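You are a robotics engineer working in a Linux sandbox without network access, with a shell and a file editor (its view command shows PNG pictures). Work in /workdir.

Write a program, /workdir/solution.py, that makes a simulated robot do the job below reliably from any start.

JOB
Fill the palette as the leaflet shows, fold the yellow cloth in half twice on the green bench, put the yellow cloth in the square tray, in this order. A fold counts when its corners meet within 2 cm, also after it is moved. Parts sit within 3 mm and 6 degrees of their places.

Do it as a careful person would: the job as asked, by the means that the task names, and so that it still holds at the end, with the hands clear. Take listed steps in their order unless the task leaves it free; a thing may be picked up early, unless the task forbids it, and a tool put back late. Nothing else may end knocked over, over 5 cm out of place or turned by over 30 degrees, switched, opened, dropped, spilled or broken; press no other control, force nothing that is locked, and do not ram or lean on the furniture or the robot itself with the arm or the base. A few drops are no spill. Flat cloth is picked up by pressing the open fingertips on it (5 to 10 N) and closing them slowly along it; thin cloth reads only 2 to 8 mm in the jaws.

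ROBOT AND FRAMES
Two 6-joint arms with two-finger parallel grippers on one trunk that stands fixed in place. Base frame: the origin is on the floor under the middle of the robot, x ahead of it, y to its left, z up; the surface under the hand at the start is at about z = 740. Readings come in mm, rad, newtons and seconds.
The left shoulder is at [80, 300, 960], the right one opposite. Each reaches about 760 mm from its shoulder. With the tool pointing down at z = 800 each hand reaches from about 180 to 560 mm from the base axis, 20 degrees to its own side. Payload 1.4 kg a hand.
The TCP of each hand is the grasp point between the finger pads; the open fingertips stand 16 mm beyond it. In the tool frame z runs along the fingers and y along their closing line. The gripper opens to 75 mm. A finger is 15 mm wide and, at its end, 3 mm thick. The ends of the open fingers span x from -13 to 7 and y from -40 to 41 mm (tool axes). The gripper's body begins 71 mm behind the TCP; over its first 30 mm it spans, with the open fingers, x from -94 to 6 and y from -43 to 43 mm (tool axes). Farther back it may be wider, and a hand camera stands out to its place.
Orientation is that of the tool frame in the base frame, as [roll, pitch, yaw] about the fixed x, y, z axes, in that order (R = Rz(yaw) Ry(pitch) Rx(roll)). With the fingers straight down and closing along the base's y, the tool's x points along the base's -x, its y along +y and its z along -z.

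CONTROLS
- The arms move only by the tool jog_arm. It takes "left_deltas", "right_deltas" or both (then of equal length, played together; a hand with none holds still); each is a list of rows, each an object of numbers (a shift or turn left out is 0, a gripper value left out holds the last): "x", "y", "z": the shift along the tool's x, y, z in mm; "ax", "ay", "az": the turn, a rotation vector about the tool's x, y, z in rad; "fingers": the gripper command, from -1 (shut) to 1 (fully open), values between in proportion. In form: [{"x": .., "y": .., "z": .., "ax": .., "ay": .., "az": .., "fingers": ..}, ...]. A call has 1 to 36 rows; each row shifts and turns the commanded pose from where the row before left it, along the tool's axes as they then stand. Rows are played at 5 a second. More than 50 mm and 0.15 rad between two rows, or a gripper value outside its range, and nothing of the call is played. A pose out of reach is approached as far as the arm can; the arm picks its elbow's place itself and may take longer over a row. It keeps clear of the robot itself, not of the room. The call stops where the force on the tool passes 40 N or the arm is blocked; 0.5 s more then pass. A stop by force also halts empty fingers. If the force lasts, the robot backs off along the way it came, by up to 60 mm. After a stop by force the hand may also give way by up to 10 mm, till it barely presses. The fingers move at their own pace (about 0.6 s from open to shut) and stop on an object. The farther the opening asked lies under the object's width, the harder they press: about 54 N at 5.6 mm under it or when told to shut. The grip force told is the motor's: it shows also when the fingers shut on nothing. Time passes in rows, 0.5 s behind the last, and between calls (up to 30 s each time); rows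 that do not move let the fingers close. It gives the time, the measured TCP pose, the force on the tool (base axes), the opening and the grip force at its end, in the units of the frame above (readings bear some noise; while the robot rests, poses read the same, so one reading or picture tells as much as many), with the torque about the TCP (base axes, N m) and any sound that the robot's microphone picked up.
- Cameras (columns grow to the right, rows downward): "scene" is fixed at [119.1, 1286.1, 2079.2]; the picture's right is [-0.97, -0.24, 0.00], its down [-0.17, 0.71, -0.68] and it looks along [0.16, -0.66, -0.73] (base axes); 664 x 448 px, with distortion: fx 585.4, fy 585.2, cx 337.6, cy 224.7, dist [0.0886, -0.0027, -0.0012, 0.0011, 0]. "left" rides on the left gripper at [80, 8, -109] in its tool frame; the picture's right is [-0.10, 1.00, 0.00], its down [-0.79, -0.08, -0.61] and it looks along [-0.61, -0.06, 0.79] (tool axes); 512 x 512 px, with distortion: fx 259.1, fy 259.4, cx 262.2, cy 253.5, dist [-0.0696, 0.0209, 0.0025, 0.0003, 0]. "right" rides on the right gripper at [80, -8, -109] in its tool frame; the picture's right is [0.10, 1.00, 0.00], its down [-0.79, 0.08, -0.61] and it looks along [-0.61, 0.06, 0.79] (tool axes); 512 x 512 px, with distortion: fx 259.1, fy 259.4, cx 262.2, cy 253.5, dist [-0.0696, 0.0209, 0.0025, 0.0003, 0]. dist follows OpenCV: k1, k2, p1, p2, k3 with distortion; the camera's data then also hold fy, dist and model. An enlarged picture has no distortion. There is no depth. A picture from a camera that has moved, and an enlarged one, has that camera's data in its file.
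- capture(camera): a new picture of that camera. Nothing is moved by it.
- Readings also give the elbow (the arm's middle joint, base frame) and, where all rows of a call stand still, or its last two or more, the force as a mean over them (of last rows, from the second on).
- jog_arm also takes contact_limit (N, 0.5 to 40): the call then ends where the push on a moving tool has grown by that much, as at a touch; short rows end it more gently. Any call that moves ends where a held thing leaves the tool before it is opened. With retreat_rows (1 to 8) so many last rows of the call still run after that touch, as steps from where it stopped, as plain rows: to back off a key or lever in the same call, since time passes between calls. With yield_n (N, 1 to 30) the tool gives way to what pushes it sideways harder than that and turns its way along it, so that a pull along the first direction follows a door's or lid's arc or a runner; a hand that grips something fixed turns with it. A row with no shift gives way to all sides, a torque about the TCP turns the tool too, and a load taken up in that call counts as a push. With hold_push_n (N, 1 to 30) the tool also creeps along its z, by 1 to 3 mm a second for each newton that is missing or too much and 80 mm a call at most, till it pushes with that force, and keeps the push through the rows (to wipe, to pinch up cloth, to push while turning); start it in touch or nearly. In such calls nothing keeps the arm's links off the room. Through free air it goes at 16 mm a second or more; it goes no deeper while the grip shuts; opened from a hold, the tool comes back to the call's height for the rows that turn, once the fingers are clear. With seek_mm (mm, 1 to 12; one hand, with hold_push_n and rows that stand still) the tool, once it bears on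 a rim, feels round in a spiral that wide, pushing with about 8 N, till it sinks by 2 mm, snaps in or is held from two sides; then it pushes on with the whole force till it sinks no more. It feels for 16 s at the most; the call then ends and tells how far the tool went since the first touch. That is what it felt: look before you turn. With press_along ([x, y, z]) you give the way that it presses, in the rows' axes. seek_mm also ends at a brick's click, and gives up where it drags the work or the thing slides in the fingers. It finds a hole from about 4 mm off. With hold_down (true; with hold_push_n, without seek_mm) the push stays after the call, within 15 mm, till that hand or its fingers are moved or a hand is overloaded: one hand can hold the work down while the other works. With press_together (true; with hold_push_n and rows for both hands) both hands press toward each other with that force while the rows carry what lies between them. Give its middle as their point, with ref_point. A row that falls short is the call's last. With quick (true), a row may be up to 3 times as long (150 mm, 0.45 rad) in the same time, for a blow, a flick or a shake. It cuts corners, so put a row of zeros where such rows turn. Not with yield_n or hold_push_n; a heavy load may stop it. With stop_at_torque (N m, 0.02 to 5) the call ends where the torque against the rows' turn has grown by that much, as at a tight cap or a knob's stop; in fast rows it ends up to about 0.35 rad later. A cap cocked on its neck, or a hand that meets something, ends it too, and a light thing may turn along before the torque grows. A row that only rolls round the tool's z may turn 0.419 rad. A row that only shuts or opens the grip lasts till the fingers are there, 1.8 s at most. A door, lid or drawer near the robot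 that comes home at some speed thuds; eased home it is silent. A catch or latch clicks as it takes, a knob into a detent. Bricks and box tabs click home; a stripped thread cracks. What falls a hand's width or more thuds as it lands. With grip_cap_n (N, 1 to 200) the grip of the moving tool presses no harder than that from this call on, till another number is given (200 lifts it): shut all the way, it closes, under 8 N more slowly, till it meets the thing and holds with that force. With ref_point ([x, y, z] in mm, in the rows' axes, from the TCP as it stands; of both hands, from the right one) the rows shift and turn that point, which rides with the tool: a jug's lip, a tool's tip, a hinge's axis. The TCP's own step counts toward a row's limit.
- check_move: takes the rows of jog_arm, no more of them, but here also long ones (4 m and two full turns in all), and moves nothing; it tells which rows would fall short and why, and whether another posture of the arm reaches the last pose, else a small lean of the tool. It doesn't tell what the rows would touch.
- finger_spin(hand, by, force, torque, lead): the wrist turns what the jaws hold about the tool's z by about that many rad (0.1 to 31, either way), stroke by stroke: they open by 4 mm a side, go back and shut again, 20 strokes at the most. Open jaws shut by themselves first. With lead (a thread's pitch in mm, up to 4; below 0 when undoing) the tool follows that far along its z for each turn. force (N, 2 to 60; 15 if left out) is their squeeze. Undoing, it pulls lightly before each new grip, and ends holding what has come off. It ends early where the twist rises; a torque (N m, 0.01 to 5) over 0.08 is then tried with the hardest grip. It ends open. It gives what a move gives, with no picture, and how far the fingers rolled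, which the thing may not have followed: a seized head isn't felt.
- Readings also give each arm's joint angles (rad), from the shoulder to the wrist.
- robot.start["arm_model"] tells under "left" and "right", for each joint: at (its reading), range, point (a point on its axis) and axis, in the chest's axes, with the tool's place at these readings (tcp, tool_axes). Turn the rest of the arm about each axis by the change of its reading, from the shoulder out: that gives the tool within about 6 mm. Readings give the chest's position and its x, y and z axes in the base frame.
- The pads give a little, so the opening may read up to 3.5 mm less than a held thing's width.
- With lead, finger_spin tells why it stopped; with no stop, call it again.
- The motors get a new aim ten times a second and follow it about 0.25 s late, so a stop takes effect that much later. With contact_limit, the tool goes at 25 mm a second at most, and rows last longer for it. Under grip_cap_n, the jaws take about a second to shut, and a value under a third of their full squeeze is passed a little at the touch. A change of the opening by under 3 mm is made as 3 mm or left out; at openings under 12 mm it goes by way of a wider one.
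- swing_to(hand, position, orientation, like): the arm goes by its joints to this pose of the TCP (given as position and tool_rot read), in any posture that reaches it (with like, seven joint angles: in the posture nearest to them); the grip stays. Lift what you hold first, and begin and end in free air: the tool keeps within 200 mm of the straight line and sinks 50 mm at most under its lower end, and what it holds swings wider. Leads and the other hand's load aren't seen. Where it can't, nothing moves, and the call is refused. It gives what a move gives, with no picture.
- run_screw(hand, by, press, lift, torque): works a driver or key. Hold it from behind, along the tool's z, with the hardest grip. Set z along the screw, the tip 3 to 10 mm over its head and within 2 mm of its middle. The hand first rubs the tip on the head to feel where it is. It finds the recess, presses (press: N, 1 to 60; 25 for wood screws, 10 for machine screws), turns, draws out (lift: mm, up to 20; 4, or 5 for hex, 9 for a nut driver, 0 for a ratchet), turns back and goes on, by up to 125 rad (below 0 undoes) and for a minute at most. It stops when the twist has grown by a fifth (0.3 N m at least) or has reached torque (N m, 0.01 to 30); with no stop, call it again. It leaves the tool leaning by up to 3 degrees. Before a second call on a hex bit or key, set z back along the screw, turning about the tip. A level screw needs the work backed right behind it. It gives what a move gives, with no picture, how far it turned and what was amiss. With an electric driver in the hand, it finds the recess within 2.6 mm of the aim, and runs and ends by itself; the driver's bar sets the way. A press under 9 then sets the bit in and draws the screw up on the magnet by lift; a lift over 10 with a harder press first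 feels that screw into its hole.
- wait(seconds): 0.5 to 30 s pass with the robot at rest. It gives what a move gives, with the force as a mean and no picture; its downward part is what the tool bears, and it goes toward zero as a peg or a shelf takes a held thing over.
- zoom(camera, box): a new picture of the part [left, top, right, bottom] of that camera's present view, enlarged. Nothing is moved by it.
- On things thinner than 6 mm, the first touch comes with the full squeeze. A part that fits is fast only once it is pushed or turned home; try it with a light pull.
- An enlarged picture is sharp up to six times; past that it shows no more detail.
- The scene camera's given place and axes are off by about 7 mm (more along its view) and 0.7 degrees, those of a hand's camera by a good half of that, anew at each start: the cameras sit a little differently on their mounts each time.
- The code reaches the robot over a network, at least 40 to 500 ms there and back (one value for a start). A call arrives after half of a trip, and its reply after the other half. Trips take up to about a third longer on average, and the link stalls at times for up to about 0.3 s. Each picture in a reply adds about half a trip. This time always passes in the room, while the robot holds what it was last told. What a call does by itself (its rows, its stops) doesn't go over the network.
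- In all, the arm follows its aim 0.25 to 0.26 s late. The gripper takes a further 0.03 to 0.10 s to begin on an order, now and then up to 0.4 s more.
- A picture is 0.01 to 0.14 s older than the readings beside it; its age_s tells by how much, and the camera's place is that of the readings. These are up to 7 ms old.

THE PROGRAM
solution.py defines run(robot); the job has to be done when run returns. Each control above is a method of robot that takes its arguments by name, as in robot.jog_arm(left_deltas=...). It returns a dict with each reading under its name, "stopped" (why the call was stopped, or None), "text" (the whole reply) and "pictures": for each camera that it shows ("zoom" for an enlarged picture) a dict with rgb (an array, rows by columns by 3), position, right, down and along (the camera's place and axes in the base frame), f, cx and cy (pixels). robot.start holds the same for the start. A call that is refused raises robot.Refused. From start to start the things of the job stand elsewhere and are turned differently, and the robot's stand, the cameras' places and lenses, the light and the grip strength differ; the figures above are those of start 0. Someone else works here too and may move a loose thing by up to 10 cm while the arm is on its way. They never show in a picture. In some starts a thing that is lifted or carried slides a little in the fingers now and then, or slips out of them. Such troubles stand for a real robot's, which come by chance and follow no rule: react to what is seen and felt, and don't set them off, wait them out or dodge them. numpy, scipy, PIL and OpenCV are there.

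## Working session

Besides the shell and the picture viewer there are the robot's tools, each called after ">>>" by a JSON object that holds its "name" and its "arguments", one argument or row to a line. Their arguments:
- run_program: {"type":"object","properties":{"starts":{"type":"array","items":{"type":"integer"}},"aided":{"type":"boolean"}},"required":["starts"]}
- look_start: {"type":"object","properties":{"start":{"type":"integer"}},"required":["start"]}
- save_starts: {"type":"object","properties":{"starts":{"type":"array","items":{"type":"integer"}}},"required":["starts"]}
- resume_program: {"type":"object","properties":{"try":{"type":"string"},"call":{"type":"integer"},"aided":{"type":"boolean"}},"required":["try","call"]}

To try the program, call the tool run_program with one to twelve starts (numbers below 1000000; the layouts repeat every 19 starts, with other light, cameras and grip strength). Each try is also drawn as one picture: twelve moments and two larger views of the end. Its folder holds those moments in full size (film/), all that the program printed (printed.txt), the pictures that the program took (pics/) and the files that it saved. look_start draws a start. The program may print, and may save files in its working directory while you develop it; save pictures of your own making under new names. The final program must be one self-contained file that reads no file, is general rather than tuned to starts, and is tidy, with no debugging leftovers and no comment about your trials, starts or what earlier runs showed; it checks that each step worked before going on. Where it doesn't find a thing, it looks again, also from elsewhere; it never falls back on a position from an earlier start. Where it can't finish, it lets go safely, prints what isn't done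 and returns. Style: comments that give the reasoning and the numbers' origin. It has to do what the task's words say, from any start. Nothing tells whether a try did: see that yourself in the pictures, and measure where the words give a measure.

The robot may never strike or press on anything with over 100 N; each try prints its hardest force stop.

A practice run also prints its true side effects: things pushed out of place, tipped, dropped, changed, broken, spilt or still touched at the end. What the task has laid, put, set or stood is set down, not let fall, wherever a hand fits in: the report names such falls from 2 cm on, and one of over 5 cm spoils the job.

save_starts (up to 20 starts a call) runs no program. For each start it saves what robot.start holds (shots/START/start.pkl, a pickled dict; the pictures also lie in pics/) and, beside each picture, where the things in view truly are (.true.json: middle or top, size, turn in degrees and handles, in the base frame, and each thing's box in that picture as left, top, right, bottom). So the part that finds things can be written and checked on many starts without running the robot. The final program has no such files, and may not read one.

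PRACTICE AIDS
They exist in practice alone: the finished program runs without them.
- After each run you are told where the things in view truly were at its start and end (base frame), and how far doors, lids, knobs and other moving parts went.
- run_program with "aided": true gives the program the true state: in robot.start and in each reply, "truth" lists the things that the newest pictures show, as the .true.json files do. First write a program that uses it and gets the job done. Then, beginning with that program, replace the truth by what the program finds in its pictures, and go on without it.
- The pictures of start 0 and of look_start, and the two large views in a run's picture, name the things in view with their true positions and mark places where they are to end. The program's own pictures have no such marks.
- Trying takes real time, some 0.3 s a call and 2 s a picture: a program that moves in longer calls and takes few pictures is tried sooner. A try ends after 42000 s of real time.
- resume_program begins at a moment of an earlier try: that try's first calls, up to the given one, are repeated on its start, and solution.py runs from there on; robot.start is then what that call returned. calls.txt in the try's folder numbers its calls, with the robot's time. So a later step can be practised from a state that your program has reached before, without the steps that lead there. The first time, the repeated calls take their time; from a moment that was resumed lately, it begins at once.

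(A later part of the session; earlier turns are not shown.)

```bash
cd /workdir; sed -n 245,320p src/70_fold.py; cat src/35_bench.py
```

```text
    # ---- spreading

    def swing(self, half, hem, way, *stations):
        """Swings the hanging cloth down away from the robot (way 1) or toward it, so that it trails out flat behind x = hem."""
        self.carry(half, (hem - way * 30, 310), step=35)
        self.rig.wait(0.5)
        # A hem that touches down steeply or slowly may roll under.
        self.carry(half, *[(hem + way * along, up) for along, up in ((60, 275), *stations)], step=45, quick=True)

    def lay_out(self, half, way):
        """Lays all of the hanging cloth down, and lets go; a far hem is kept within easy reach."""
        hem = self.place[0] - SIDE / 2 if way > 0 else min(self.place[0] + SIDE / 2, 565)
        self.swing(half, hem, way, (190, 150), (250, 65))
        self.carry(half, (hem + way * 280, 30), step=30)
        report('  laid')  #dev
        self.used = [tips_of(arm.pose) for arm in self.rig.arms]
        self.let_go(self.rig.arms)

    def peel(self, arm, length):
        """Draws the held near corner up and outward, till the edge that showed as `length` has unrolled; takes its other corner."""
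        rig, other, start = self.rig, self.rig.other(arm), at_height(tips_of(arm.pose), BENCH)
        out = np.clip(2 * (SIDE - length) - 55, 50, 170)  # a fold rolls half as far as its upper layer goes

        def draw(*stations):
            rig.move(arm, *[arm.within_reach(on_tips(start + [x, arm.side * y, up], hand_down(-arm.side * 1.27, lean)))
                            for x, y, up, lean in stations], step=25)

        draw((10, 0, 70, 0.15))
        for out in (out, min(out + 50, 195)):
            # The last step lets the end of the edge sink back onto the bench.
            draw((35, out, 185, 0.3), (35, out + 40, 115, 0.35))
            guess = at_height(tips_of(arm.pose), BENCH) - [45, arm.side * 200, 0]
            rig.move(other, leaning(other, guess + [50, other.side * 60, 130], 0.0), opening=JAW)
            tips = [tip for tip in tips_in(rig.look(other, guess, 280)) if norm(tip.point - guess) < 110 and tip.inward @ level(arm.side * np.pi / 4) > 0.5]
            report('  peeled'); note('   guess', guess, [(tip.point, round(tip.doubt, 1)) for tip in tips], 'log', len(LOG) - 1); scene_at(rig, guess + [120, 0, 0], 550)  #dev
            tip = min(tips, key=lambda tip: tip.doubt, default=None)
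            if tip and tip.doubt < 1.2:
                break
        if tip:
            # The holding hand leans away, to make room for the other one.
            rig.move(arm, arm.within_reach(on_tips(tips_of(arm.pose), hand_down(-arm.side * 1.27, 0.6))), step=25)
        if tip is None or not self.take({other: Hold(End(at_height(tip.point, BENCH), tip.inward, 1, tip.doubt < 1.2), arm.side * np.pi / 4)}):
            raise Disturbed("no second corner comes out of the cloth")

    def take_near_edge(self):
        """Takes the near edge by its two corners, if the cloth lies about open; tells whether it did."""
        rig, frame = self.rig, self.cloth.frame()
        corners = {arm: self.cloth.corner_near(point, 55) for arm, point in zip(rig.arms, (frame[3], frame[0]))}
        corners = {arm: corner for arm, corner in corners.items() if corner and corner.doubt < 3}
        if self.cloth.area < 0.58 * SIDE ** 2:
            return False
        line = corners[rig.right].point - corners[rig.left].point if len(corners) == 2 else unit(frame[0] - frame[3]) * 250

        def hold(arm, inward):
            return Hold(End(corners[arm].point, inward, 1, True, corners[arm].height), -arm.side * np.pi / 4)

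        if abs(norm(line) - SIDE) < 20:
            return self.take({arm: hold(arm, level(heading(line) + np.pi / 2 - arm.side * np.pi / 4)) for arm in rig.arms})
        # One side is rolled under or pleated. The end of that fold looks like a corner, but stands higher and grips thicker.
        for arm in sorted(corners, key=lambda arm: corners[arm].height + 2 * corners[arm].doubt):
            rig.move(rig.other(arm), above(rig.other(arm)), parked(rig.other(arm)))
            if self.take({arm: hold(arm, corners[arm].inward)}):
                if arm.width < ONE_LAYER:
                    self.peel(arm, norm(line))
                    return True
                self.let_go([arm])
        return False

    def spread(self):
        """Hangs the cloth up by two ends. If they are clean corners it is folded, else laid out; tells whether it was folded."""
        way = -1
        if not self.take_near_edge():
            way = next((way for holds, way in self.pairs()[:8] if self.take(holds)), None)
            if way is None:
                raise Disturbed("the hands can't get at the cloth")


# ------------------------------------------------------------------ the bench

# Under white light the bench has a hue of 85 to 110 degrees and a saturation near 0.18; board
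# and tray have 30 to 35 and 0.4 to 0.55, the cloth 37 to 50 (60 in a glare) and 0.6 or more.
TIPS = np.array([1.0, 0.0, 16.0])  # the middle of the fingertips' ends, in tool axes


def hue_and_saturation(colour):
    hsv = cv2.cvtColor(np.asarray(colour, np.float32).reshape(-1, 1, 3), cv2.COLOR_RGB2HSV).reshape(np.shape(colour))
    return hsv[..., 0], hsv[..., 1]


def materials(view):
    """Masks of the bench's green, of wood and of the cloth's yellow."""
    hue, saturation = hue_and_saturation(blur(view.colour, 0.7))
    clear = view.clear_of_hand()
    green = (hue > 62) & (hue < 135) & (saturation > 0.085) & (saturation < 0.32)
    yellow = (hue < 64) & (saturation > np.interp(hue, [33, 38, 50], [1.0, 0.55, 0.38]))
    wood = (hue > 27) & (hue < 42) & (saturation > 0.25) & (saturation < 0.66) & ~yellow
    return green & clear, wood & clear, yellow & clear


def depth_inside(mask, cell):
    """How far (mm) each cell of a mask lies from its edge."""
    return cv2.distanceTransform(mask.astype(np.uint8), cv2.DIST_L2, cv2.DIST_MASK_PRECISE) * cell


def largest_part(mask):
    labels, count = ndimage.label(mask)
    return labels == np.bincount(labels.ravel(), minlength=2)[1:].argmax() + 1


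def on_tips(point, R):
    """The TCP pose that puts the fingertips at a point."""
    return pose(point - R @ TIPS, R)


def tips_of(T):
    return apply(T, TIPS)


class Bench:
    """Maps of the bench, from pictures that both hands take from high above it."""

    grid = Grid((100, -600), (860, 760), 3.0)

    def __init__(self, views, palette):
        self.views, grid = views, self.grid
        votes = np.zeros((5,) + grid.shape)
        for view in views:
            green, wood, yellow = materials(view)
            # At half a pan's height, a cell is free air if bench or board shows behind it.
            for index, (mask, height) in enumerate([(green, 0), (wood, 9), (yellow, 5), (green | wood, 14), (view.clear_of_hand(), 14)]):
                votes[index] += view.from_above(mask, grid, BENCH + height)
        green, self.wood, yellow, free = votes[:4] > 0.5 * np.maximum(votes[4], 1)
        self.bare = ndimage.binary_opening(votes[0] > 0.5, iterations=2)
        self.cloth = largest_part(ndimage.binary_opening(yellow, iterations=2))
        self.to_cloth = depth_inside(~self.cloth, grid.cell)
        points = grid.points(PALETTE_TOP)
        local = apply(inverse(palette), points)
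        self.palette = within(local[..., 0], local[..., 1], np.add(PALETTE_HALF, 4))
        x, y = points[..., 0], points[..., 1]
        self.near = np.percentile(np.where(green, x, np.inf).min(1)[green.any(1)], 30)
        self.right_end = np.percentile(np.where(green, y, np.inf).min(0)[green.any(0)], 30)
        # All else that stands there is either large, as the leaflet and the shelves are, or may be a pan.
        standing = ~free & ~self.palette & (self.to_cloth > 6)
        solid = depth_inside(depth_inside(~standing, grid.cell) < 7, grid.cell) > 40
        self.large = depth_inside(~solid, grid.cell) < 36
        self.small = standing & ~self.large & (x > self.near)
        self.far = ndimage.minimum_filter1d(np.where(self.large & (x > 450), x, x.max()).min(1), 11)

    def has_room(self, points):
        """Whether points are clear of what stands at the back; the leaflet leans back by 0.73 mm a mm."""
        far = np.interp(points[:, 1], self.grid.low[1] + np.arange(len(self.far)) * self.grid.cell, self.far)
        return np.all(points[:, 0] < far + 0.6 * (points[:, 2] - BENCH))

    def allows(self, arm, T, floor=BENCH + 30, margin=0.05, opening=JAW):
        """Whether the arm reaches T, with the hand's body above `floor` and all of the hand in free room."""
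        body = apply(T, hand_points(opening)[4:])
        return body[:, 2].min() > floor and hand_is_clear(arm, T, BENCH - 25, margin, opening) and self.has_room(body)


def survey(rig, palette):
    """Looks over the whole bench with both hands, near to far, and parks them."""
    views = []
    rig.move_both({arm: [above(arm)] for arm in rig.arms}, opening=JAW)
    for x, z, lean in ((250, 1020, 0.0), (380, 1000, 0.15), (460, 1020, 0.42)):
        rig.move_both({arm: [pose([x, y, z], hand_down(0, lean))] for arm, y in zip(rig.arms, (330, -180))})
        views += [rig.look(arm) for arm in rig.arms]
    rig.move(rig.right, parked(rig.right))
    return Bench(views, palette)


def above(arm, height=BENCH + 130, T=None):
    """A pose, or the present one, raised till the fingertips are at a height; far out it also draws back."""
    low = arm.goal if T is None else T
    T = shifted(low, UP * max(0, height - tips_of(low)[2]))
    while arm.slack(T) < 0.02 and norm(T[:2, 3] - arm.base[:2]) > 300:
        T = shifted(T, -5 * level(heading(T[:3, 3] - arm.base)))
    return T if arm.slack(T) >= 0 else arm.within_reach(low)


def draw_back(rig):
    """Raises both hands, and takes those that are near the middle out toward their own sides."""
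    rig.move_both({arm: [above(arm, BENCH + 100)] for arm in rig.arms})
    rig.move_both({arm: [above(arm, BENCH + 130, shifted(arm.goal, [0, arm.side * max(0, 200 - arm.side * arm.goal[1, 3]), 0]))] for arm in rig.arms})


def step_aside(rig, arm, by):
    """After a mishap: lifts a hand off what it is at and takes it toward its own side, as far as it gets."""
    arm.aim = arm.read
    for shift in ([0, arm.side * 8, 45], [0, arm.side * by, 30]):
        rig.play({arm: [arm.within_reach(shifted(arm.pose, shift))]}, step=25)


def hover(rig, bench, arm, point, distance, turn=0.0):
    """Brings a hand's camera to look at a point from as steeply above as it gets; tells whether it could."""
    outward = heading(point - arm.base)
    for lean in np.arange(0, 0.9, 0.08):
        for yaw in (turn, turn + 0.9, turn - 0.9, 1.7, -1.7):
            T = camera_on(arm, hand_down(outward + yaw, lean, outward), point, distance, (0, -0.55))
            if tips_of(T)[2] > BENCH + 70 and bench.allows(arm, T, BENCH + 90, 0.08):
                rig.move(arm, above(arm, min(tips_of(T)[2], BENCH + 100)), T)
                return True
    return False


def leaning(arm, tips, yaw, margin=0.08):
    """The fingertips at a point, the hand turned to `yaw` and leant outward no more than the reach needs."""
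    for lean in np.arange(0, 1.5, 0.05):
        T = on_tips(tips, hand_down(yaw, lean, heading(tips - arm.base)))
        if arm.slack(T) > margin:
            return T
    raise Disturbed("a point is out of reach")


def yaw_of(T):
    return heading(np.cross(T[:3, 1], UP))


def stances(bench, arm, tips, across):
    """The poses with the fingertips on a point and the jaws closing along a heading, each with its cost."""
    for yaw in (across - np.pi / 2, across + np.pi / 2):
        for lean in np.arange(-0.49, 0.71, 0.07):
            T = on_tips(tips, hand_down(yaw, lean))
            if bench.allows(arm, T, BENCH + 25, 0.07) and arm.slack(shifted(T, UP * 35)) > 0.02:
                yield abs(lean) + 0.2 * abs(arm.joints(T)[5]), T


def stance(bench, arm, tips, across):
    return min(stances(bench, arm, tips, across), key=lambda each: each[0], default=(0, None))[1]


def eased(arm, T):
    """A stance, leant about its closing line till the arm has room to press and to lift there."""
    for lean in sorted(np.arange(-6, 7) * 0.05, key=abs):
        leant = on_tips(tips_of(T), T[:3, :3] @ rot_y(lean))
        if min(arm.slack(shifted(leant, UP * up)) for up in (-5, 25)) > 0.04:
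            return leant
    raise Disturbed("a point is out of reach")


def pitched(T, way, angle):
    """A pose turned about its fingertips, so that the hand leans toward a level direction."""
    return on_tips(tips_of(T), rot(np.cross(UP, way) * angle) @ T[:3, :3])


def tilt_for(step, opening):
    """The tilt at which one fingertip stands `step` mm lower than the other; by 0.17 rad the cloth is caught."""
    return min(np.arctan2(step, opening + 3), 0.17)


def pinch(rig, arm, T, opening, force, way=None, step=0.0):
    """Presses the open fingertips on cloth from close above, and shuts them slowly along it.

    A level hand takes only the top layer. To take all layers at a rim that is `step` mm thick, the
    outer finger is kept that much lower, on the bench, and ploughs `way` toward the inner one.
    """
    way = level(heading(T[:3, 1])) if way is None else way
    T = pitched(T, -way, tilt_for(step, opening))
    rig.move(arm, shifted(T, UP * 10), step=20, opening=opening)
    rig.settle({arm: shifted(T, UP * 10)}, 1.5, 3)
    rig.play({arm: [shifted(T, -UP * 2)]}, step=6)
    down, forward, axis = np.array([-UP, way * (step > 0), np.cross(way, UP)]) @ T[:3, :3]

    def press(widths, turns):
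        rows = [row(forward * go / 2, axis * turn, width) for width, turn, go in zip(widths, turns, -np.diff(widths, prepend=widths[0]))]
        return rig.send({arm: rows}, hold_push_n=force, press_along=down.tolist(), ref_point=TIPS.tolist())

    press([opening] * 7, [0] * 7)  # the soft joints take two seconds to build up the push, and tilt the hand as they do
    for _ in range(3):
        widths = [opening, *np.linspace(opening, 0, int(opening / 4) + 1), 0]  # the jaws mangle steps under 3 mm
        tilt = np.arcsin(arm.pose[2, 1] * np.sign(arm.pose[:3, 1] @ way))
        stopped = press(widths, np.diff([tilt] + [tilt_for(step, width) for width in widths]))
        # The robot takes a ridge that shifts in the jaws for a thing that it has lost, and stops.
        if "left the tool" not in (stopped or ""):
            break
        opening = arm.width
    arm.opening, arm.aim = 0, arm.read


def levers(arm, T):
    """How far (mm) the fingertips go for a rad of each joint."""
    q = arm.motors_for(T)
    return np.array([tips_of(arm.forward(q + turn)) - tips_of(arm.forward(q)) for turn in np.eye(6) * 1e-4]) / 1e-4


def bearing(arm, T, force):
    """The pose to command, so that the soft joints hold the hand at T while its fingertips bear on something with a force."""
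    return arm.true_of(arm.forward(arm.motors_for(T) + levers(arm, T) @ force / 1000 / STIFFNESS))


def shove(rig, arm, T, opening, step):
    """Takes all layers at a rim: the inner finger stands just over them, while the outer one shoves them in along the bench.

    T is the level stance, with the tool's y toward the inner finger, which is kept `step` mm higher than
    the outer one. Gives the fingertips' height as read on the bench.
    """
    way = level(heading(T[:3, 1]))

    def stand(width, floor):
        tilt = tilt_for(step, width)
        tips = at_height(tips_of(T) + way * (opening - width) / 2, floor + tilt * (width / 2 + 3))
        return pitched(on_tips(tips, T[:3, :3]), -way, tilt)

    rig.move(arm, stand(opening, BENCH + 14), step=20, opening=opening)
    rig.settle({arm: stand(opening, BENCH + 14)}, 1.5, 3)
    force = -UP * DEV_N
    rig.play({arm: [stand(opening, BENCH + 4), bearing(arm, stand(opening, BENCH), force)]}, step=6, loaded=True)
    floor = BENCH + (tips_of(arm.pose) - tips_of(stand(opening, BENCH)))[2]
    # The wrist gives 3 to 6 mm to a newton, so the finger's friction has to be commanded along with its way.
    force = force + way * DEV_N * DEV_MU
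    for widths in np.array_split(np.linspace(opening, 0, int(opening / 4) + 1), 3):  # the jaws mangle steps under 3 mm
        rig.play({arm: [bearing(arm, stand(max(width, 4), floor), force) for width in widths]}, opening=widths, loaded=True)
        goal = stand(arm.width, floor)
        give = levers(arm, goal)[:, :2].T / STIFFNESS @ levers(arm, goal)[:, :2] / 1000
        force[:2] += np.clip(0.7 * np.linalg.solve(give, (tips_of(goal) - tips_of(arm.pose))[:2]), -1.5, 1.5)
        note('    shove w', arm.width, 'off', tips_of(arm.pose) - tips_of(goal), 'tilt %.3f %.3f' % (arm.pose[2, 1], goal[2, 1]), 'force', force, arm.force); DEV_LOOK(rig, arm)  #dev
    rig.fingers([arm], 0, 2)
    rig.play({arm: [shifted(arm.pose, UP * 8)]}, step=10)
    return floor


def draw_cloth_aside(rig, bench, height):
    """Takes the cloth where it is widest, and draws it to a bare place away from the pans."""
    grid, points = bench.grid, bench.grid.points(BENCH)
    middle = points[np.unravel_index(depth_inside(bench.cloth, grid.cell).argmax(), grid.shape)]
    taken = depth_inside(bench.bare | (bench.to_cloth < 12), grid.cell) < 12
    # A hidden pan most likely lies under the cloth's side that is toward the palette.
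    cost = 2.0 * taken + (bench.to_cloth < 35) * np.clip(0.3 + (points[..., 1] - middle[1]) / 100, 0, 1.5)
    moves = []
    for by in (length * level(angle) for length in (70, 100, 130) for angle in np.arange(0, 2 * np.pi, 0.25)):
        for arm in rig.arms:
            if norm((middle + by - arm.base)[:2]) < 540 and 270 < (middle + by)[0] < 510:
                moves.append((grid.sample(cost, points[bench.cloth] + by).mean() + norm(middle - arm.base) / 5000, arm, by))
    _, arm, by = min(moves, key=lambda move: move[0], default=(0, None, None))
    T = arm and stance(bench, arm, middle, heading(cv2.PCACompute(points[bench.cloth], None)[1][0]) + np.pi / 2)
    if T is None:
        raise Disturbed("the hand can't get at the cloth")
    note('aside', arm.name, middle, by)  #dev
    rig.move(rig.other(arm), above(rig.other(arm)), parked(rig.other(arm)))
    rig.move(arm, above(arm), above(arm, BENCH + 90, T), opening=55)
    pinch(rig, arm, T, 55, 5.0)
    rig.play({arm: [leaning(arm, middle + share * by + UP * z, yaw_of(T)) for share, z in ((0, height), (1, height), (1, 12))]}, step=25)
    rig.fingers([arm], 55)
    rig.move(arm, above(arm), parked(arm))
```

```bash
cd /workdir; cat src/60_clothsee.py src/50_tray.py; cat exp/common.py exp/e31.py
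```

```text
# ------------------------------------------------------------------ seeing the cloth

SIDE = 308.0           # of the square cloth, measured on pictures of it spread out
CLOTH_TOP = BENCH + 1.5


class Tip:
    """A point of the cloth's outline in one picture, as it would lie if it were flat on the bench."""

    def __init__(self, view, one, other):
        """`one` and `other` are the outline's points on its two sides, from the tip outward."""
        lines = []
        for side in (one[3:], other[3:]):
            middle = side.mean(0)
            along = np.linalg.svd(side - middle)[2][0]
            lines.append((middle, along * np.sign(along @ (side[-1] - side[0]))))
        (a, self.first), (b, self.second) = lines
        meet = a + self.first * np.linalg.lstsq(np.column_stack([self.first, -self.second]), b - a, rcond=None)[0][0]
        self.blunt = norm(meet - one[0])
        self.bent = max(np.std(np.cross(side - middle, along)[:, 2]) for side, (middle, along) in zip((one[3:], other[3:]), lines))
        self.point = meet if self.blunt < 3 else one[0]
        self.inward = unit(self.first + self.second)
        self.angle = np.arccos(np.clip(self.first @ self.second, -1, 1))
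        self.view = view
        # A real corner that lies flat is square, straight to 0.25 mm and sharp to 1.5 mm; the end of a fold is rounder.
        self.doubt = (abs(self.angle - np.pi / 2) / (35 * DEG) + max(0, self.bent - 0.25) / 0.5 + max(0, self.blunt - 1.5) / 1.5)


def tips_in(view, reach=22):
    """The pointed parts of the cloth's outline, each judged by `reach` mm on both sides."""
    yellow = cv2.morphologyEx(materials(view)[2].astype(np.uint8), cv2.MORPH_OPEN, np.ones((2, 2), np.uint8))
    clear = cv2.erode(view.clear_of_hand().astype(np.uint8), np.ones((5, 5), np.uint8), borderValue=0)
    tips = []
    for contour in cv2.findContours(yellow, cv2.RETR_EXTERNAL, cv2.CHAIN_APPROX_NONE)[0]:
        if cv2.contourArea(contour) < 1000:
            continue
        pixels = ndimage.gaussian_filter1d(contour[:, 0].astype(float), 1.0, axis=0, mode="wrap")
        points = view.on_plane(pixels, CLOTH_TOP)
        run = np.r_[0, np.cumsum(norm(np.diff(points, axis=0)))]
        steps = np.arange(0, run[-1], 1.0)
        free = np.interp(steps, run, sample(clear, pixels)) > 0.99
        points = np.column_stack([np.interp(steps, run, column) for column in points.T])
        sense = np.sign(np.cross(points, np.roll(points, -1, axis=0))[:, 2].sum())
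        turn = 0
        for span in (reach // 3, reach):
            back, ahead = points - np.roll(points, span, axis=0), np.roll(points, -span, axis=0) - points
            turn = turn + sense * np.arctan2(np.cross(back, ahead)[:, 2], (back * ahead).sum(1)) / 2
        peaks = (turn == ndimage.maximum_filter1d(turn, reach, mode="wrap")) & (turn > 45 * DEG)
        for index in np.flatnonzero(peaks & ndimage.minimum_filter1d(free, reach + 1, mode="wrap")):
            sides = [(index + way * np.arange(reach)) % len(points) for way in (-1, 1)]
            tips.append(Tip(view, *(points[side[free[side]]] for side in sides)))
    return tips


def crossing(sightings):
    """Where the rays (view, point on the bench) meet, and by how much they miss that place."""
    across = [np.eye(3) - np.outer(ray, ray) for ray in (unit(point - view.pose[:3, 3]) for view, point in sightings)]
    points = [point for _, point in sightings]
    lowest = 0.003 * np.outer(UP, UP)  # a lone ray ends on the bench
    meet = np.linalg.solve(sum(across) + lowest, sum(A @ point for A, point in zip(across, points)) + lowest @ points[0])
    return meet, max(norm(A @ (meet - point)) for A, point in zip(across, points))


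class Corner:
    """Where the rays to some tips meet, and how doubtful it is that a real corner lies flat there."""

    def __init__(self, tips):
        self.point, self.miss = crossing([(tip.view, tip.point) for tip in tips])
        self.height = self.point[2] - CLOTH_TOP
        self.inward = unit(sum(tip.inward for tip in tips))
        lone = len({tip.view.arm for tip in tips}) == 1
        self.doubt = np.median([tip.doubt for tip in tips]) + max(0, self.height - 6) / 15 + 0.7 * lone
        self.point[2] = BENCH


class End:
    """A place to take the cloth by: a `flat` corner, or else something pointed. Its merit tells how likely a corner is in it."""

    def __init__(self, point, inward, merit, flat=False, height=0.0):
        self.point, self.inward, self.merit, self.flat, self.height = point, inward, merit, flat, max(height, 0)


class Cloth:
    """The cloth as pictures from several places show it."""

    grid = Grid((100, -600), (800, 600), 2.0)

    def __init__(self, views):
        grid = self.grid
        yellow, other = np.zeros((2,) + grid.shape)
        for view in views:
            mask = ndimage.binary_fill_holes(materials(view)[2])
            yellow += view.from_above(mask, grid, CLOTH_TOP)
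            other += view.from_above(view.clear_of_hand(4) & ~mask, grid, CLOTH_TOP)
        self.mask = ndimage.binary_fill_holes(largest_part(ndimage.binary_opening(yellow > other + 0.4, iterations=2)))
        self.points = grid.points(BENCH)[self.mask]
        self.area = len(self.points) * grid.cell ** 2
        if self.area < 4000:
            raise Disturbed("the cloth is nowhere to be seen")
        self.middle = self.points.mean(0)
        self.whole = (yellow + other)[ndimage.binary_dilation(self.mask, iterations=2)].min() > 0.3
        to_cloth = depth_inside(~self.mask, grid.cell)
        tips = sorted((tip for view in views for tip in tips_in(view) if grid.sample(to_cloth, tip.point[None])[0] < 25), key=lambda tip: tip.doubt)
        self.corners = []
        while tips:
            same = [tips.pop(0)]
            for tip in sorted(tips, key=lambda tip: norm(tip.point - same[0].point)):
                joined = Corner(same + [tip])
                if all(tip.view is not each.view for each in same) and tip.inward @ same[0].inward > 0.6 and joined.miss < 5 and -12 < joined.height < 50:
                    same.append(tip)
                    tips.remove(tip)
            if all(norm(Corner(same).point - corner.point) > 12 for corner in self.corners):
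                self.corners.append(Corner(same))

    def frame(self):
        """The corners of the smallest rectangle round the cloth: near right, far right, far left, near left."""
        box = np.array([at_height(xy, BENCH) for xy in cv2.boxPoints(cv2.minAreaRect(self.points[:, :2].astype(np.float32)))])
        return np.array(sorted(box, key=lambda corner: heading(corner - box.mean(0))))

    def lies_as(self, length, width):
        """Whether the outline fills a rectangle of about that size; the round of a fold adds some millimetres."""
        frame = self.frame()
        sides = np.sort(norm(frame[:2] - frame[1:3]))
        return np.abs(sides - [width + 5, length + 5]).max() < 25 and self.area > 0.8 * sides.prod()

    def corner_near(self, point, within):
        return min((corner for corner in self.corners if norm(corner.point - point) < within), key=lambda corner: corner.doubt, default=None)

    def ends(self):
        """Flat corners, the narrow lobes that the corners of a heap roll up into, and what else is pointed."""
        grid, places, ends = self.grid, self.grid.points(BENCH), []
        # A disc of 30 mm radius that is moved about in the outline gets within 13 mm of a square corner.
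        core = depth_inside(self.mask, grid.cell) > 30
        beyond = (depth_inside(~core, grid.cell) - 30) * self.mask
        labels, count = ndimage.label(beyond > 4)
        for cell in ndimage.maximum_position(beyond, labels, range(1, count + 1)):
            if beyond[cell] > 15 and core.any():
                point = places[cell]
                last = places[(labels == labels[cell]) & (beyond > beyond[cell] - 15)].mean(0)
                inward = unit(min(places[core], key=lambda place: norm(place - last)) - last)
                ends.append(End(last + inward * ((point - last) @ inward), inward, min(beyond[cell], 45) / 30))
        for corner in self.corners:
            wedge = corner.point + 55 * np.array([level(heading(corner.inward) + turn) for turn in (-0.5, 0, 0.5)])
            flat = corner.doubt < 2 and grid.sample(self.mask, wedge).min() > 0.5
            merit = np.interp(corner.doubt, [0.6, 2, 6], [1.5, 0.6, 0.2]) if flat else np.interp(corner.doubt, [2, 6], [0.5, 0.2])
            rivals = [end for end in ends if norm(end.point - corner.point) < 35]
            if all(end.merit < merit for end in rivals):
                ends = [end for end in ends if end not in rivals] + [End(corner.point, corner.inward, merit, flat, corner.height)]
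        return ends


def see_cloth(rig, middle):
    """Both hands look down on the cloth, on its near part and on its far part."""
    draw_back(rig)
    for _ in range(3):
        views = []
        for x in np.clip(middle[0] + np.array([-105, 10]), [255, 300], [400, 470]):
            places = {arm: np.array([x, np.clip(middle[1], -130, 130) + arm.side * 150, 1000]) for arm in rig.arms}
            rig.move_both({arm: [leaning(arm, place, 0.0)] for arm, place in places.items()}, opening=JAW)
            views += [rig.look(arm, middle, 470) for arm in rig.arms]
        cloth = Cloth(views)
        if cloth.whole and norm(cloth.middle - middle) < 110:
            break
        middle = cloth.middle
    return cloth


def yellow_near(view, point, reach):
    """The places level with a point, and within a reach of it, at which a picture shows the nearest piece of cloth."""
    grid, z = Grid(point - reach, point + reach, 0.6), max(point[2], CLOTH_TOP)
    places = grid.points(z)
    distance = norm(places - point)
    yellow = ndimage.binary_opening(view.from_above(materials(view)[2], grid, z) > 0.5, iterations=2) & (distance < reach)
    labels, _ = ndimage.label(yellow)
    return places[yellow & (labels == labels.flat[np.where(yellow, distance, np.inf).argmin()])]


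def outermost(view, point, outward, reach, band=np.inf):
    """The cloth's last point along a direction, near a point and within a band about the line through it; or None."""
    places = yellow_near(view, point, reach)
    places = places[abs((places - point) @ np.cross(UP, outward)) < band]
    if len(places) < 50:
        return None
    along = places @ outward
    last = places[along > along.max() - 0.7].mean(0)
    return last if norm(last - point) < reach - 4 else None


# ------------------------------------------------------------------ the tray

TRAY_HALF, TRAY_WALL = 110.0, 6.0
TRAY_FLOOR, TRAY_TOP = BENCH + 5, BENCH + 30


def find_tray(views):
    """The tray's pose at the height of its floor, turned by less than 45 degrees."""
    def shape(x, y):
        out = np.maximum(abs(x), abs(y)) - TRAY_HALF
        band, around = (out > -18) & (out < 0), (out >= 0) & (out < 18)
        return band / band.sum() - around / around.sum()

    # Upright walls stand where the pictures show wood both at their foot and at their top.
    grid = Bench.grid
    wood, other = np.zeros((2,) + grid.shape)
    for view in views:
        green, wooden, _ = materials(view)
        wood += view.from_above(wooden, grid, TRAY_TOP)
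        other += np.maximum(view.from_above(green, grid, BENCH), view.from_above(green, grid, TRAY_TOP))
    score, T = match_shape(np.clip(wood, 0, 1) * np.clip(1 - other, 0, 1), grid, shape, 185, np.arange(-45, 45, 1.5) * DEG)
    if score < 0.55:
        raise Disturbed("the tray is nowhere to be seen")
    return shifted(T, UP * TRAY_FLOOR)


def slide_tray(rig, bench, tray, goal):
    """Takes the tray by its right wall, and slides it along the bench to another pose: sideways first, then in or out."""
    arm = rig.right
    wall = at_height(apply(tray, [0, TRAY_WALL / 2 - TRAY_HALF, 0]), TRAY_TOP - 14)
    moves = [T @ inverse(tray) for T in (shifted(goal, [tray[0, 3] - goal[0, 3], 0, 0]), goal)]
    ways = [(cost, T) for cost, T in stances(bench, arm, wall, heading(tray[:3, 1]))
            if all(bench.allows(arm, move @ T, BENCH + 25, 0.04) for move in moves)]
    if not ways:
        raise Disturbed("the hand can't get at the tray")
    T = min(ways, key=lambda way: way[0])[1]
    rig.move(arm, above(arm), above(arm, BENCH + 90, T), shifted(T, UP * 30), opening=26)
    rig.settle({arm: shifted(T, UP * 30)}, 2, 2)
    rig.move(arm, T, step=10)
    rig.fingers([arm], 0)
    held = 2 < arm.width < 10
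    if held:
        rig.move(arm, *[move @ T for move in moves], step=15)
    rig.fingers([arm], 22)
    rig.move(arm, shifted(arm.pose, UP * 30), above(arm), step=25)
    if not held:
        raise Disturbed("the jaws didn't close on the tray")
def dev_clear(F):
    "carries pans that lie in the cloth's place onto the palette"
    rig=F.rig; a=rig.left; k=0
    for n,t in list(TRUTH.items()):
        if 'paint' not in n or t['centre'][1]>F.place[1]+SIDE/2+32 or F.bench.grid.sample(F.bench.to_cloth,np.array([t['centre']]))[0]<1 or t['centre'][1]>F.palette[1,3]-112 and t['centre'][1]>F.place[1]+SIDE/2+20: continue
        p=np.array(t['centre'],float); T=stance(F.bench,a,at_height(p,max(744,t['foot_top_z'][1]-12)),t['yaw']*DEG)
        if T is None: continue
        rig.move(a,above(a,BENCH+70),above(a,BENCH+70,T),shifted(T,UP*25),opening=42); rig.play({a:[T]},step=15); rig.fingers([a],0)
        rig.play({a:[above(a,BENCH+70),leaning(a,apply(F.palette,[-60+45*(k%3),25-50*(k//3),0])*[1,1,0]+UP*(BENCH+70),0),leaning(a,apply(F.palette,[-60+45*(k%3),25-50*(k//3),0])*[1,1,0]+UP*(BENCH+24),0)]}); rig.fingers([a],45); k+=1
    rig.move(a,above(a)); note('cleared',k)
def stack(): 
    C=own(); return at_height(C.mean(0),BENCH)
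def views(F,arm,p):
    rig=F.rig
    for yaw,lean in ((0.3,0.0),(-1.3,0.35)):
        T=camera_on(arm,hand_down(yaw,lean),p,190,(0,-0.35)); T=above(arm,BENCH+60,T)
        if F.bench.allows(arm,T,BENCH+40,0.04): rig.move(arm,T,opening=JAW); rig.look(arm,p,150)
IDX=[]
_report=report
def report(tag):
    C=own()
    if tag=='  back':
        o=np.argsort(C[:,2]); h,t=sorted(o[:2],key=lambda i:-C[i,1]),sorted(o[2:],key=lambda i:-C[i,1]); IDX[:]=[h[0],t[0],t[1],h[1]]
    if not IDX or TAG[0].startswith('round'): return _report(tag)
    C=C[IDX]; t=TRUTH['yellow cloth']; D=sorted(norm(C[i]-C[j]) for i in range(4) for j in range(i)); I=lambda v:np.round(v).astype(int).tolist()
    if D[-1]>200: note(tag,'L1',I(C[0]),'2-1',I(C[1]-C[0]),'| L4',I(C[3]),'3-4',I(C[2]-C[3]),'d',I([norm(C[1]-C[0]),norm(C[2]-C[3])]),'top',t['top_z'],'log',len(LOG))
    else: note(tag,'L1',I(C[0]),'2',I(C[1]-C[0]),'3',I(C[2]-C[0]),'4',I(C[3]-C[0]),'max',I(D[-1]),'top',t['top_z'],'log',len(LOG))
    return D
def inspect(F,arm,p,outward):
    rig=F.rig
    for lean in (0.32,0.05):
        for turn in (0,0.3,-0.3,0.6,-0.6):
            T=above(arm,BENCH+50,camera_on(arm,hand_down(heading(-outward)+turn,lean),p,190,(0,-0.35)))
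            if F.bench.allows(arm,T,BENCH+40,0.04): rig.move(arm,T,opening=JAW); rig.look(arm,p,170); break
def trouble(e): note('TROUBLE',e,[(f.name,f.lineno) for f in traceback.extract_tb(e.__traceback__)][1:])
ROUND=[0]
def spread_and_fold(F,mid,rounds):
    for _ in range(rounds):
        TAG[0]='round%d'%ROUND[0]; ROUND[0]+=1
        try:
            see(F,mid); mid=F.place; F.holds={}
            if F.spread(): return True
        except Disturbed as e:
            trouble(e); F.put_down(); mid=F.cloth.middle
def DEV_HELD(arm): return apply(inverse(arm.pose),own()[IDX][2:]).round().astype(int).tolist()
def DEV_SCENE(rig,p): scene_at(rig,p+[75,-50,0],280)
ORDER=[0,6,9,7,2,10,4,13,25,14,17,28]; N=ORDER.index(START) if START in ORDER else int(os.environ.get('N',0))
DEV_N=4.5; DEV_MU=0.45; DEV_BITE_L=38; DEV_ALONG_L=[22,26][N%2]; DEV_BITE=[32,38][N//2%2]; DEV_ALONG=[32,40][(N//4+N//2)%2]; DEV_LEAST=1.5; DEV_FLAP2=6; DEV_H2=[15,10,15][N//4]; DEV_STROKE=0; DEV_PITCH=[-0.6,-0.45,-0.3][N//4]; DEV_OVER=[52,40][N//2%2]; DEV_BITE_T=[46,36][N%3==1]
def DEV_LOOK(rig,arm): pass
def DEV_SHOVE(rig,arm,T,opening,thick):
    if N%2 and thick<3 or arm is rig.left: return shove(rig,arm,T,opening,thick+0.6)
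    pinch(rig,arm,T,opening,PRESS+2,level(yaw_of(T)+np.pi/2),thick); rig.play({arm:[shifted(arm.pose,UP*12)]},step=10)
def main(rig,pal):
    LIMIT[:]=[rig.robot.time+800,4,time.time()-T0+2300]; F=Folder(rig,pal); L,R=rig.arms; I=lambda D:np.round(D).astype(int).tolist(); now=lambda:('call',rig.robot.calls,round(time.time()-T0))
    TAG[0]='room'; F.make_room(); mid=F.bench.grid.points(BENCH)[F.bench.cloth].mean(0); dev_clear(F)
    for again in range(2):
        if not spread_and_fold(F,mid,5): print('not flat'); return
        TAG[0]='check1'; rig.move_both({a:[above(a,BENCH+80)] for a in rig.arms})
        for a in rig.arms: inspect(F,a,F.corners[a],level(np.pi-a.side*np.pi/4))
        mid=at_height([F.hem+80,F.place[1]],BENCH); c=see(F,mid); D=report('FOLD1'); print('rounds',ROUND[0],'fold1',I(D[:2]),*now())
        if D[1]<30 or again and D[1]<45: break
        if again: return
        TAG[0]='round_undo'; F.holds={}; F.unfold(); mid=F.place
    TAG[0]='fold2'; low=F.fold_again(); TAG[0]='stack'; rig.move(R,above(R),parked(R)); inspect(F,L,low,level(0.75*np.pi))
    c=see(F,low+[75,-75,0]); D=report('FOLD2'); print('fold2',I(D[-1]),c.lies_as(SIDE/2,SIDE/2),*now())
    if D[-1]>50: return
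    TAG[0]='tray'; F.put_in_tray(); rig.move(R,above(R)); print('tray',I(report('TRAY')[-1]),*now())
    TAG[0]='intray'; hover(rig,F.bench,R,F.tray[:3,3],330); rig.look(R,F.tray[:3,3],300); inspect(F,R,stack(),level(0.75*np.pi))
```

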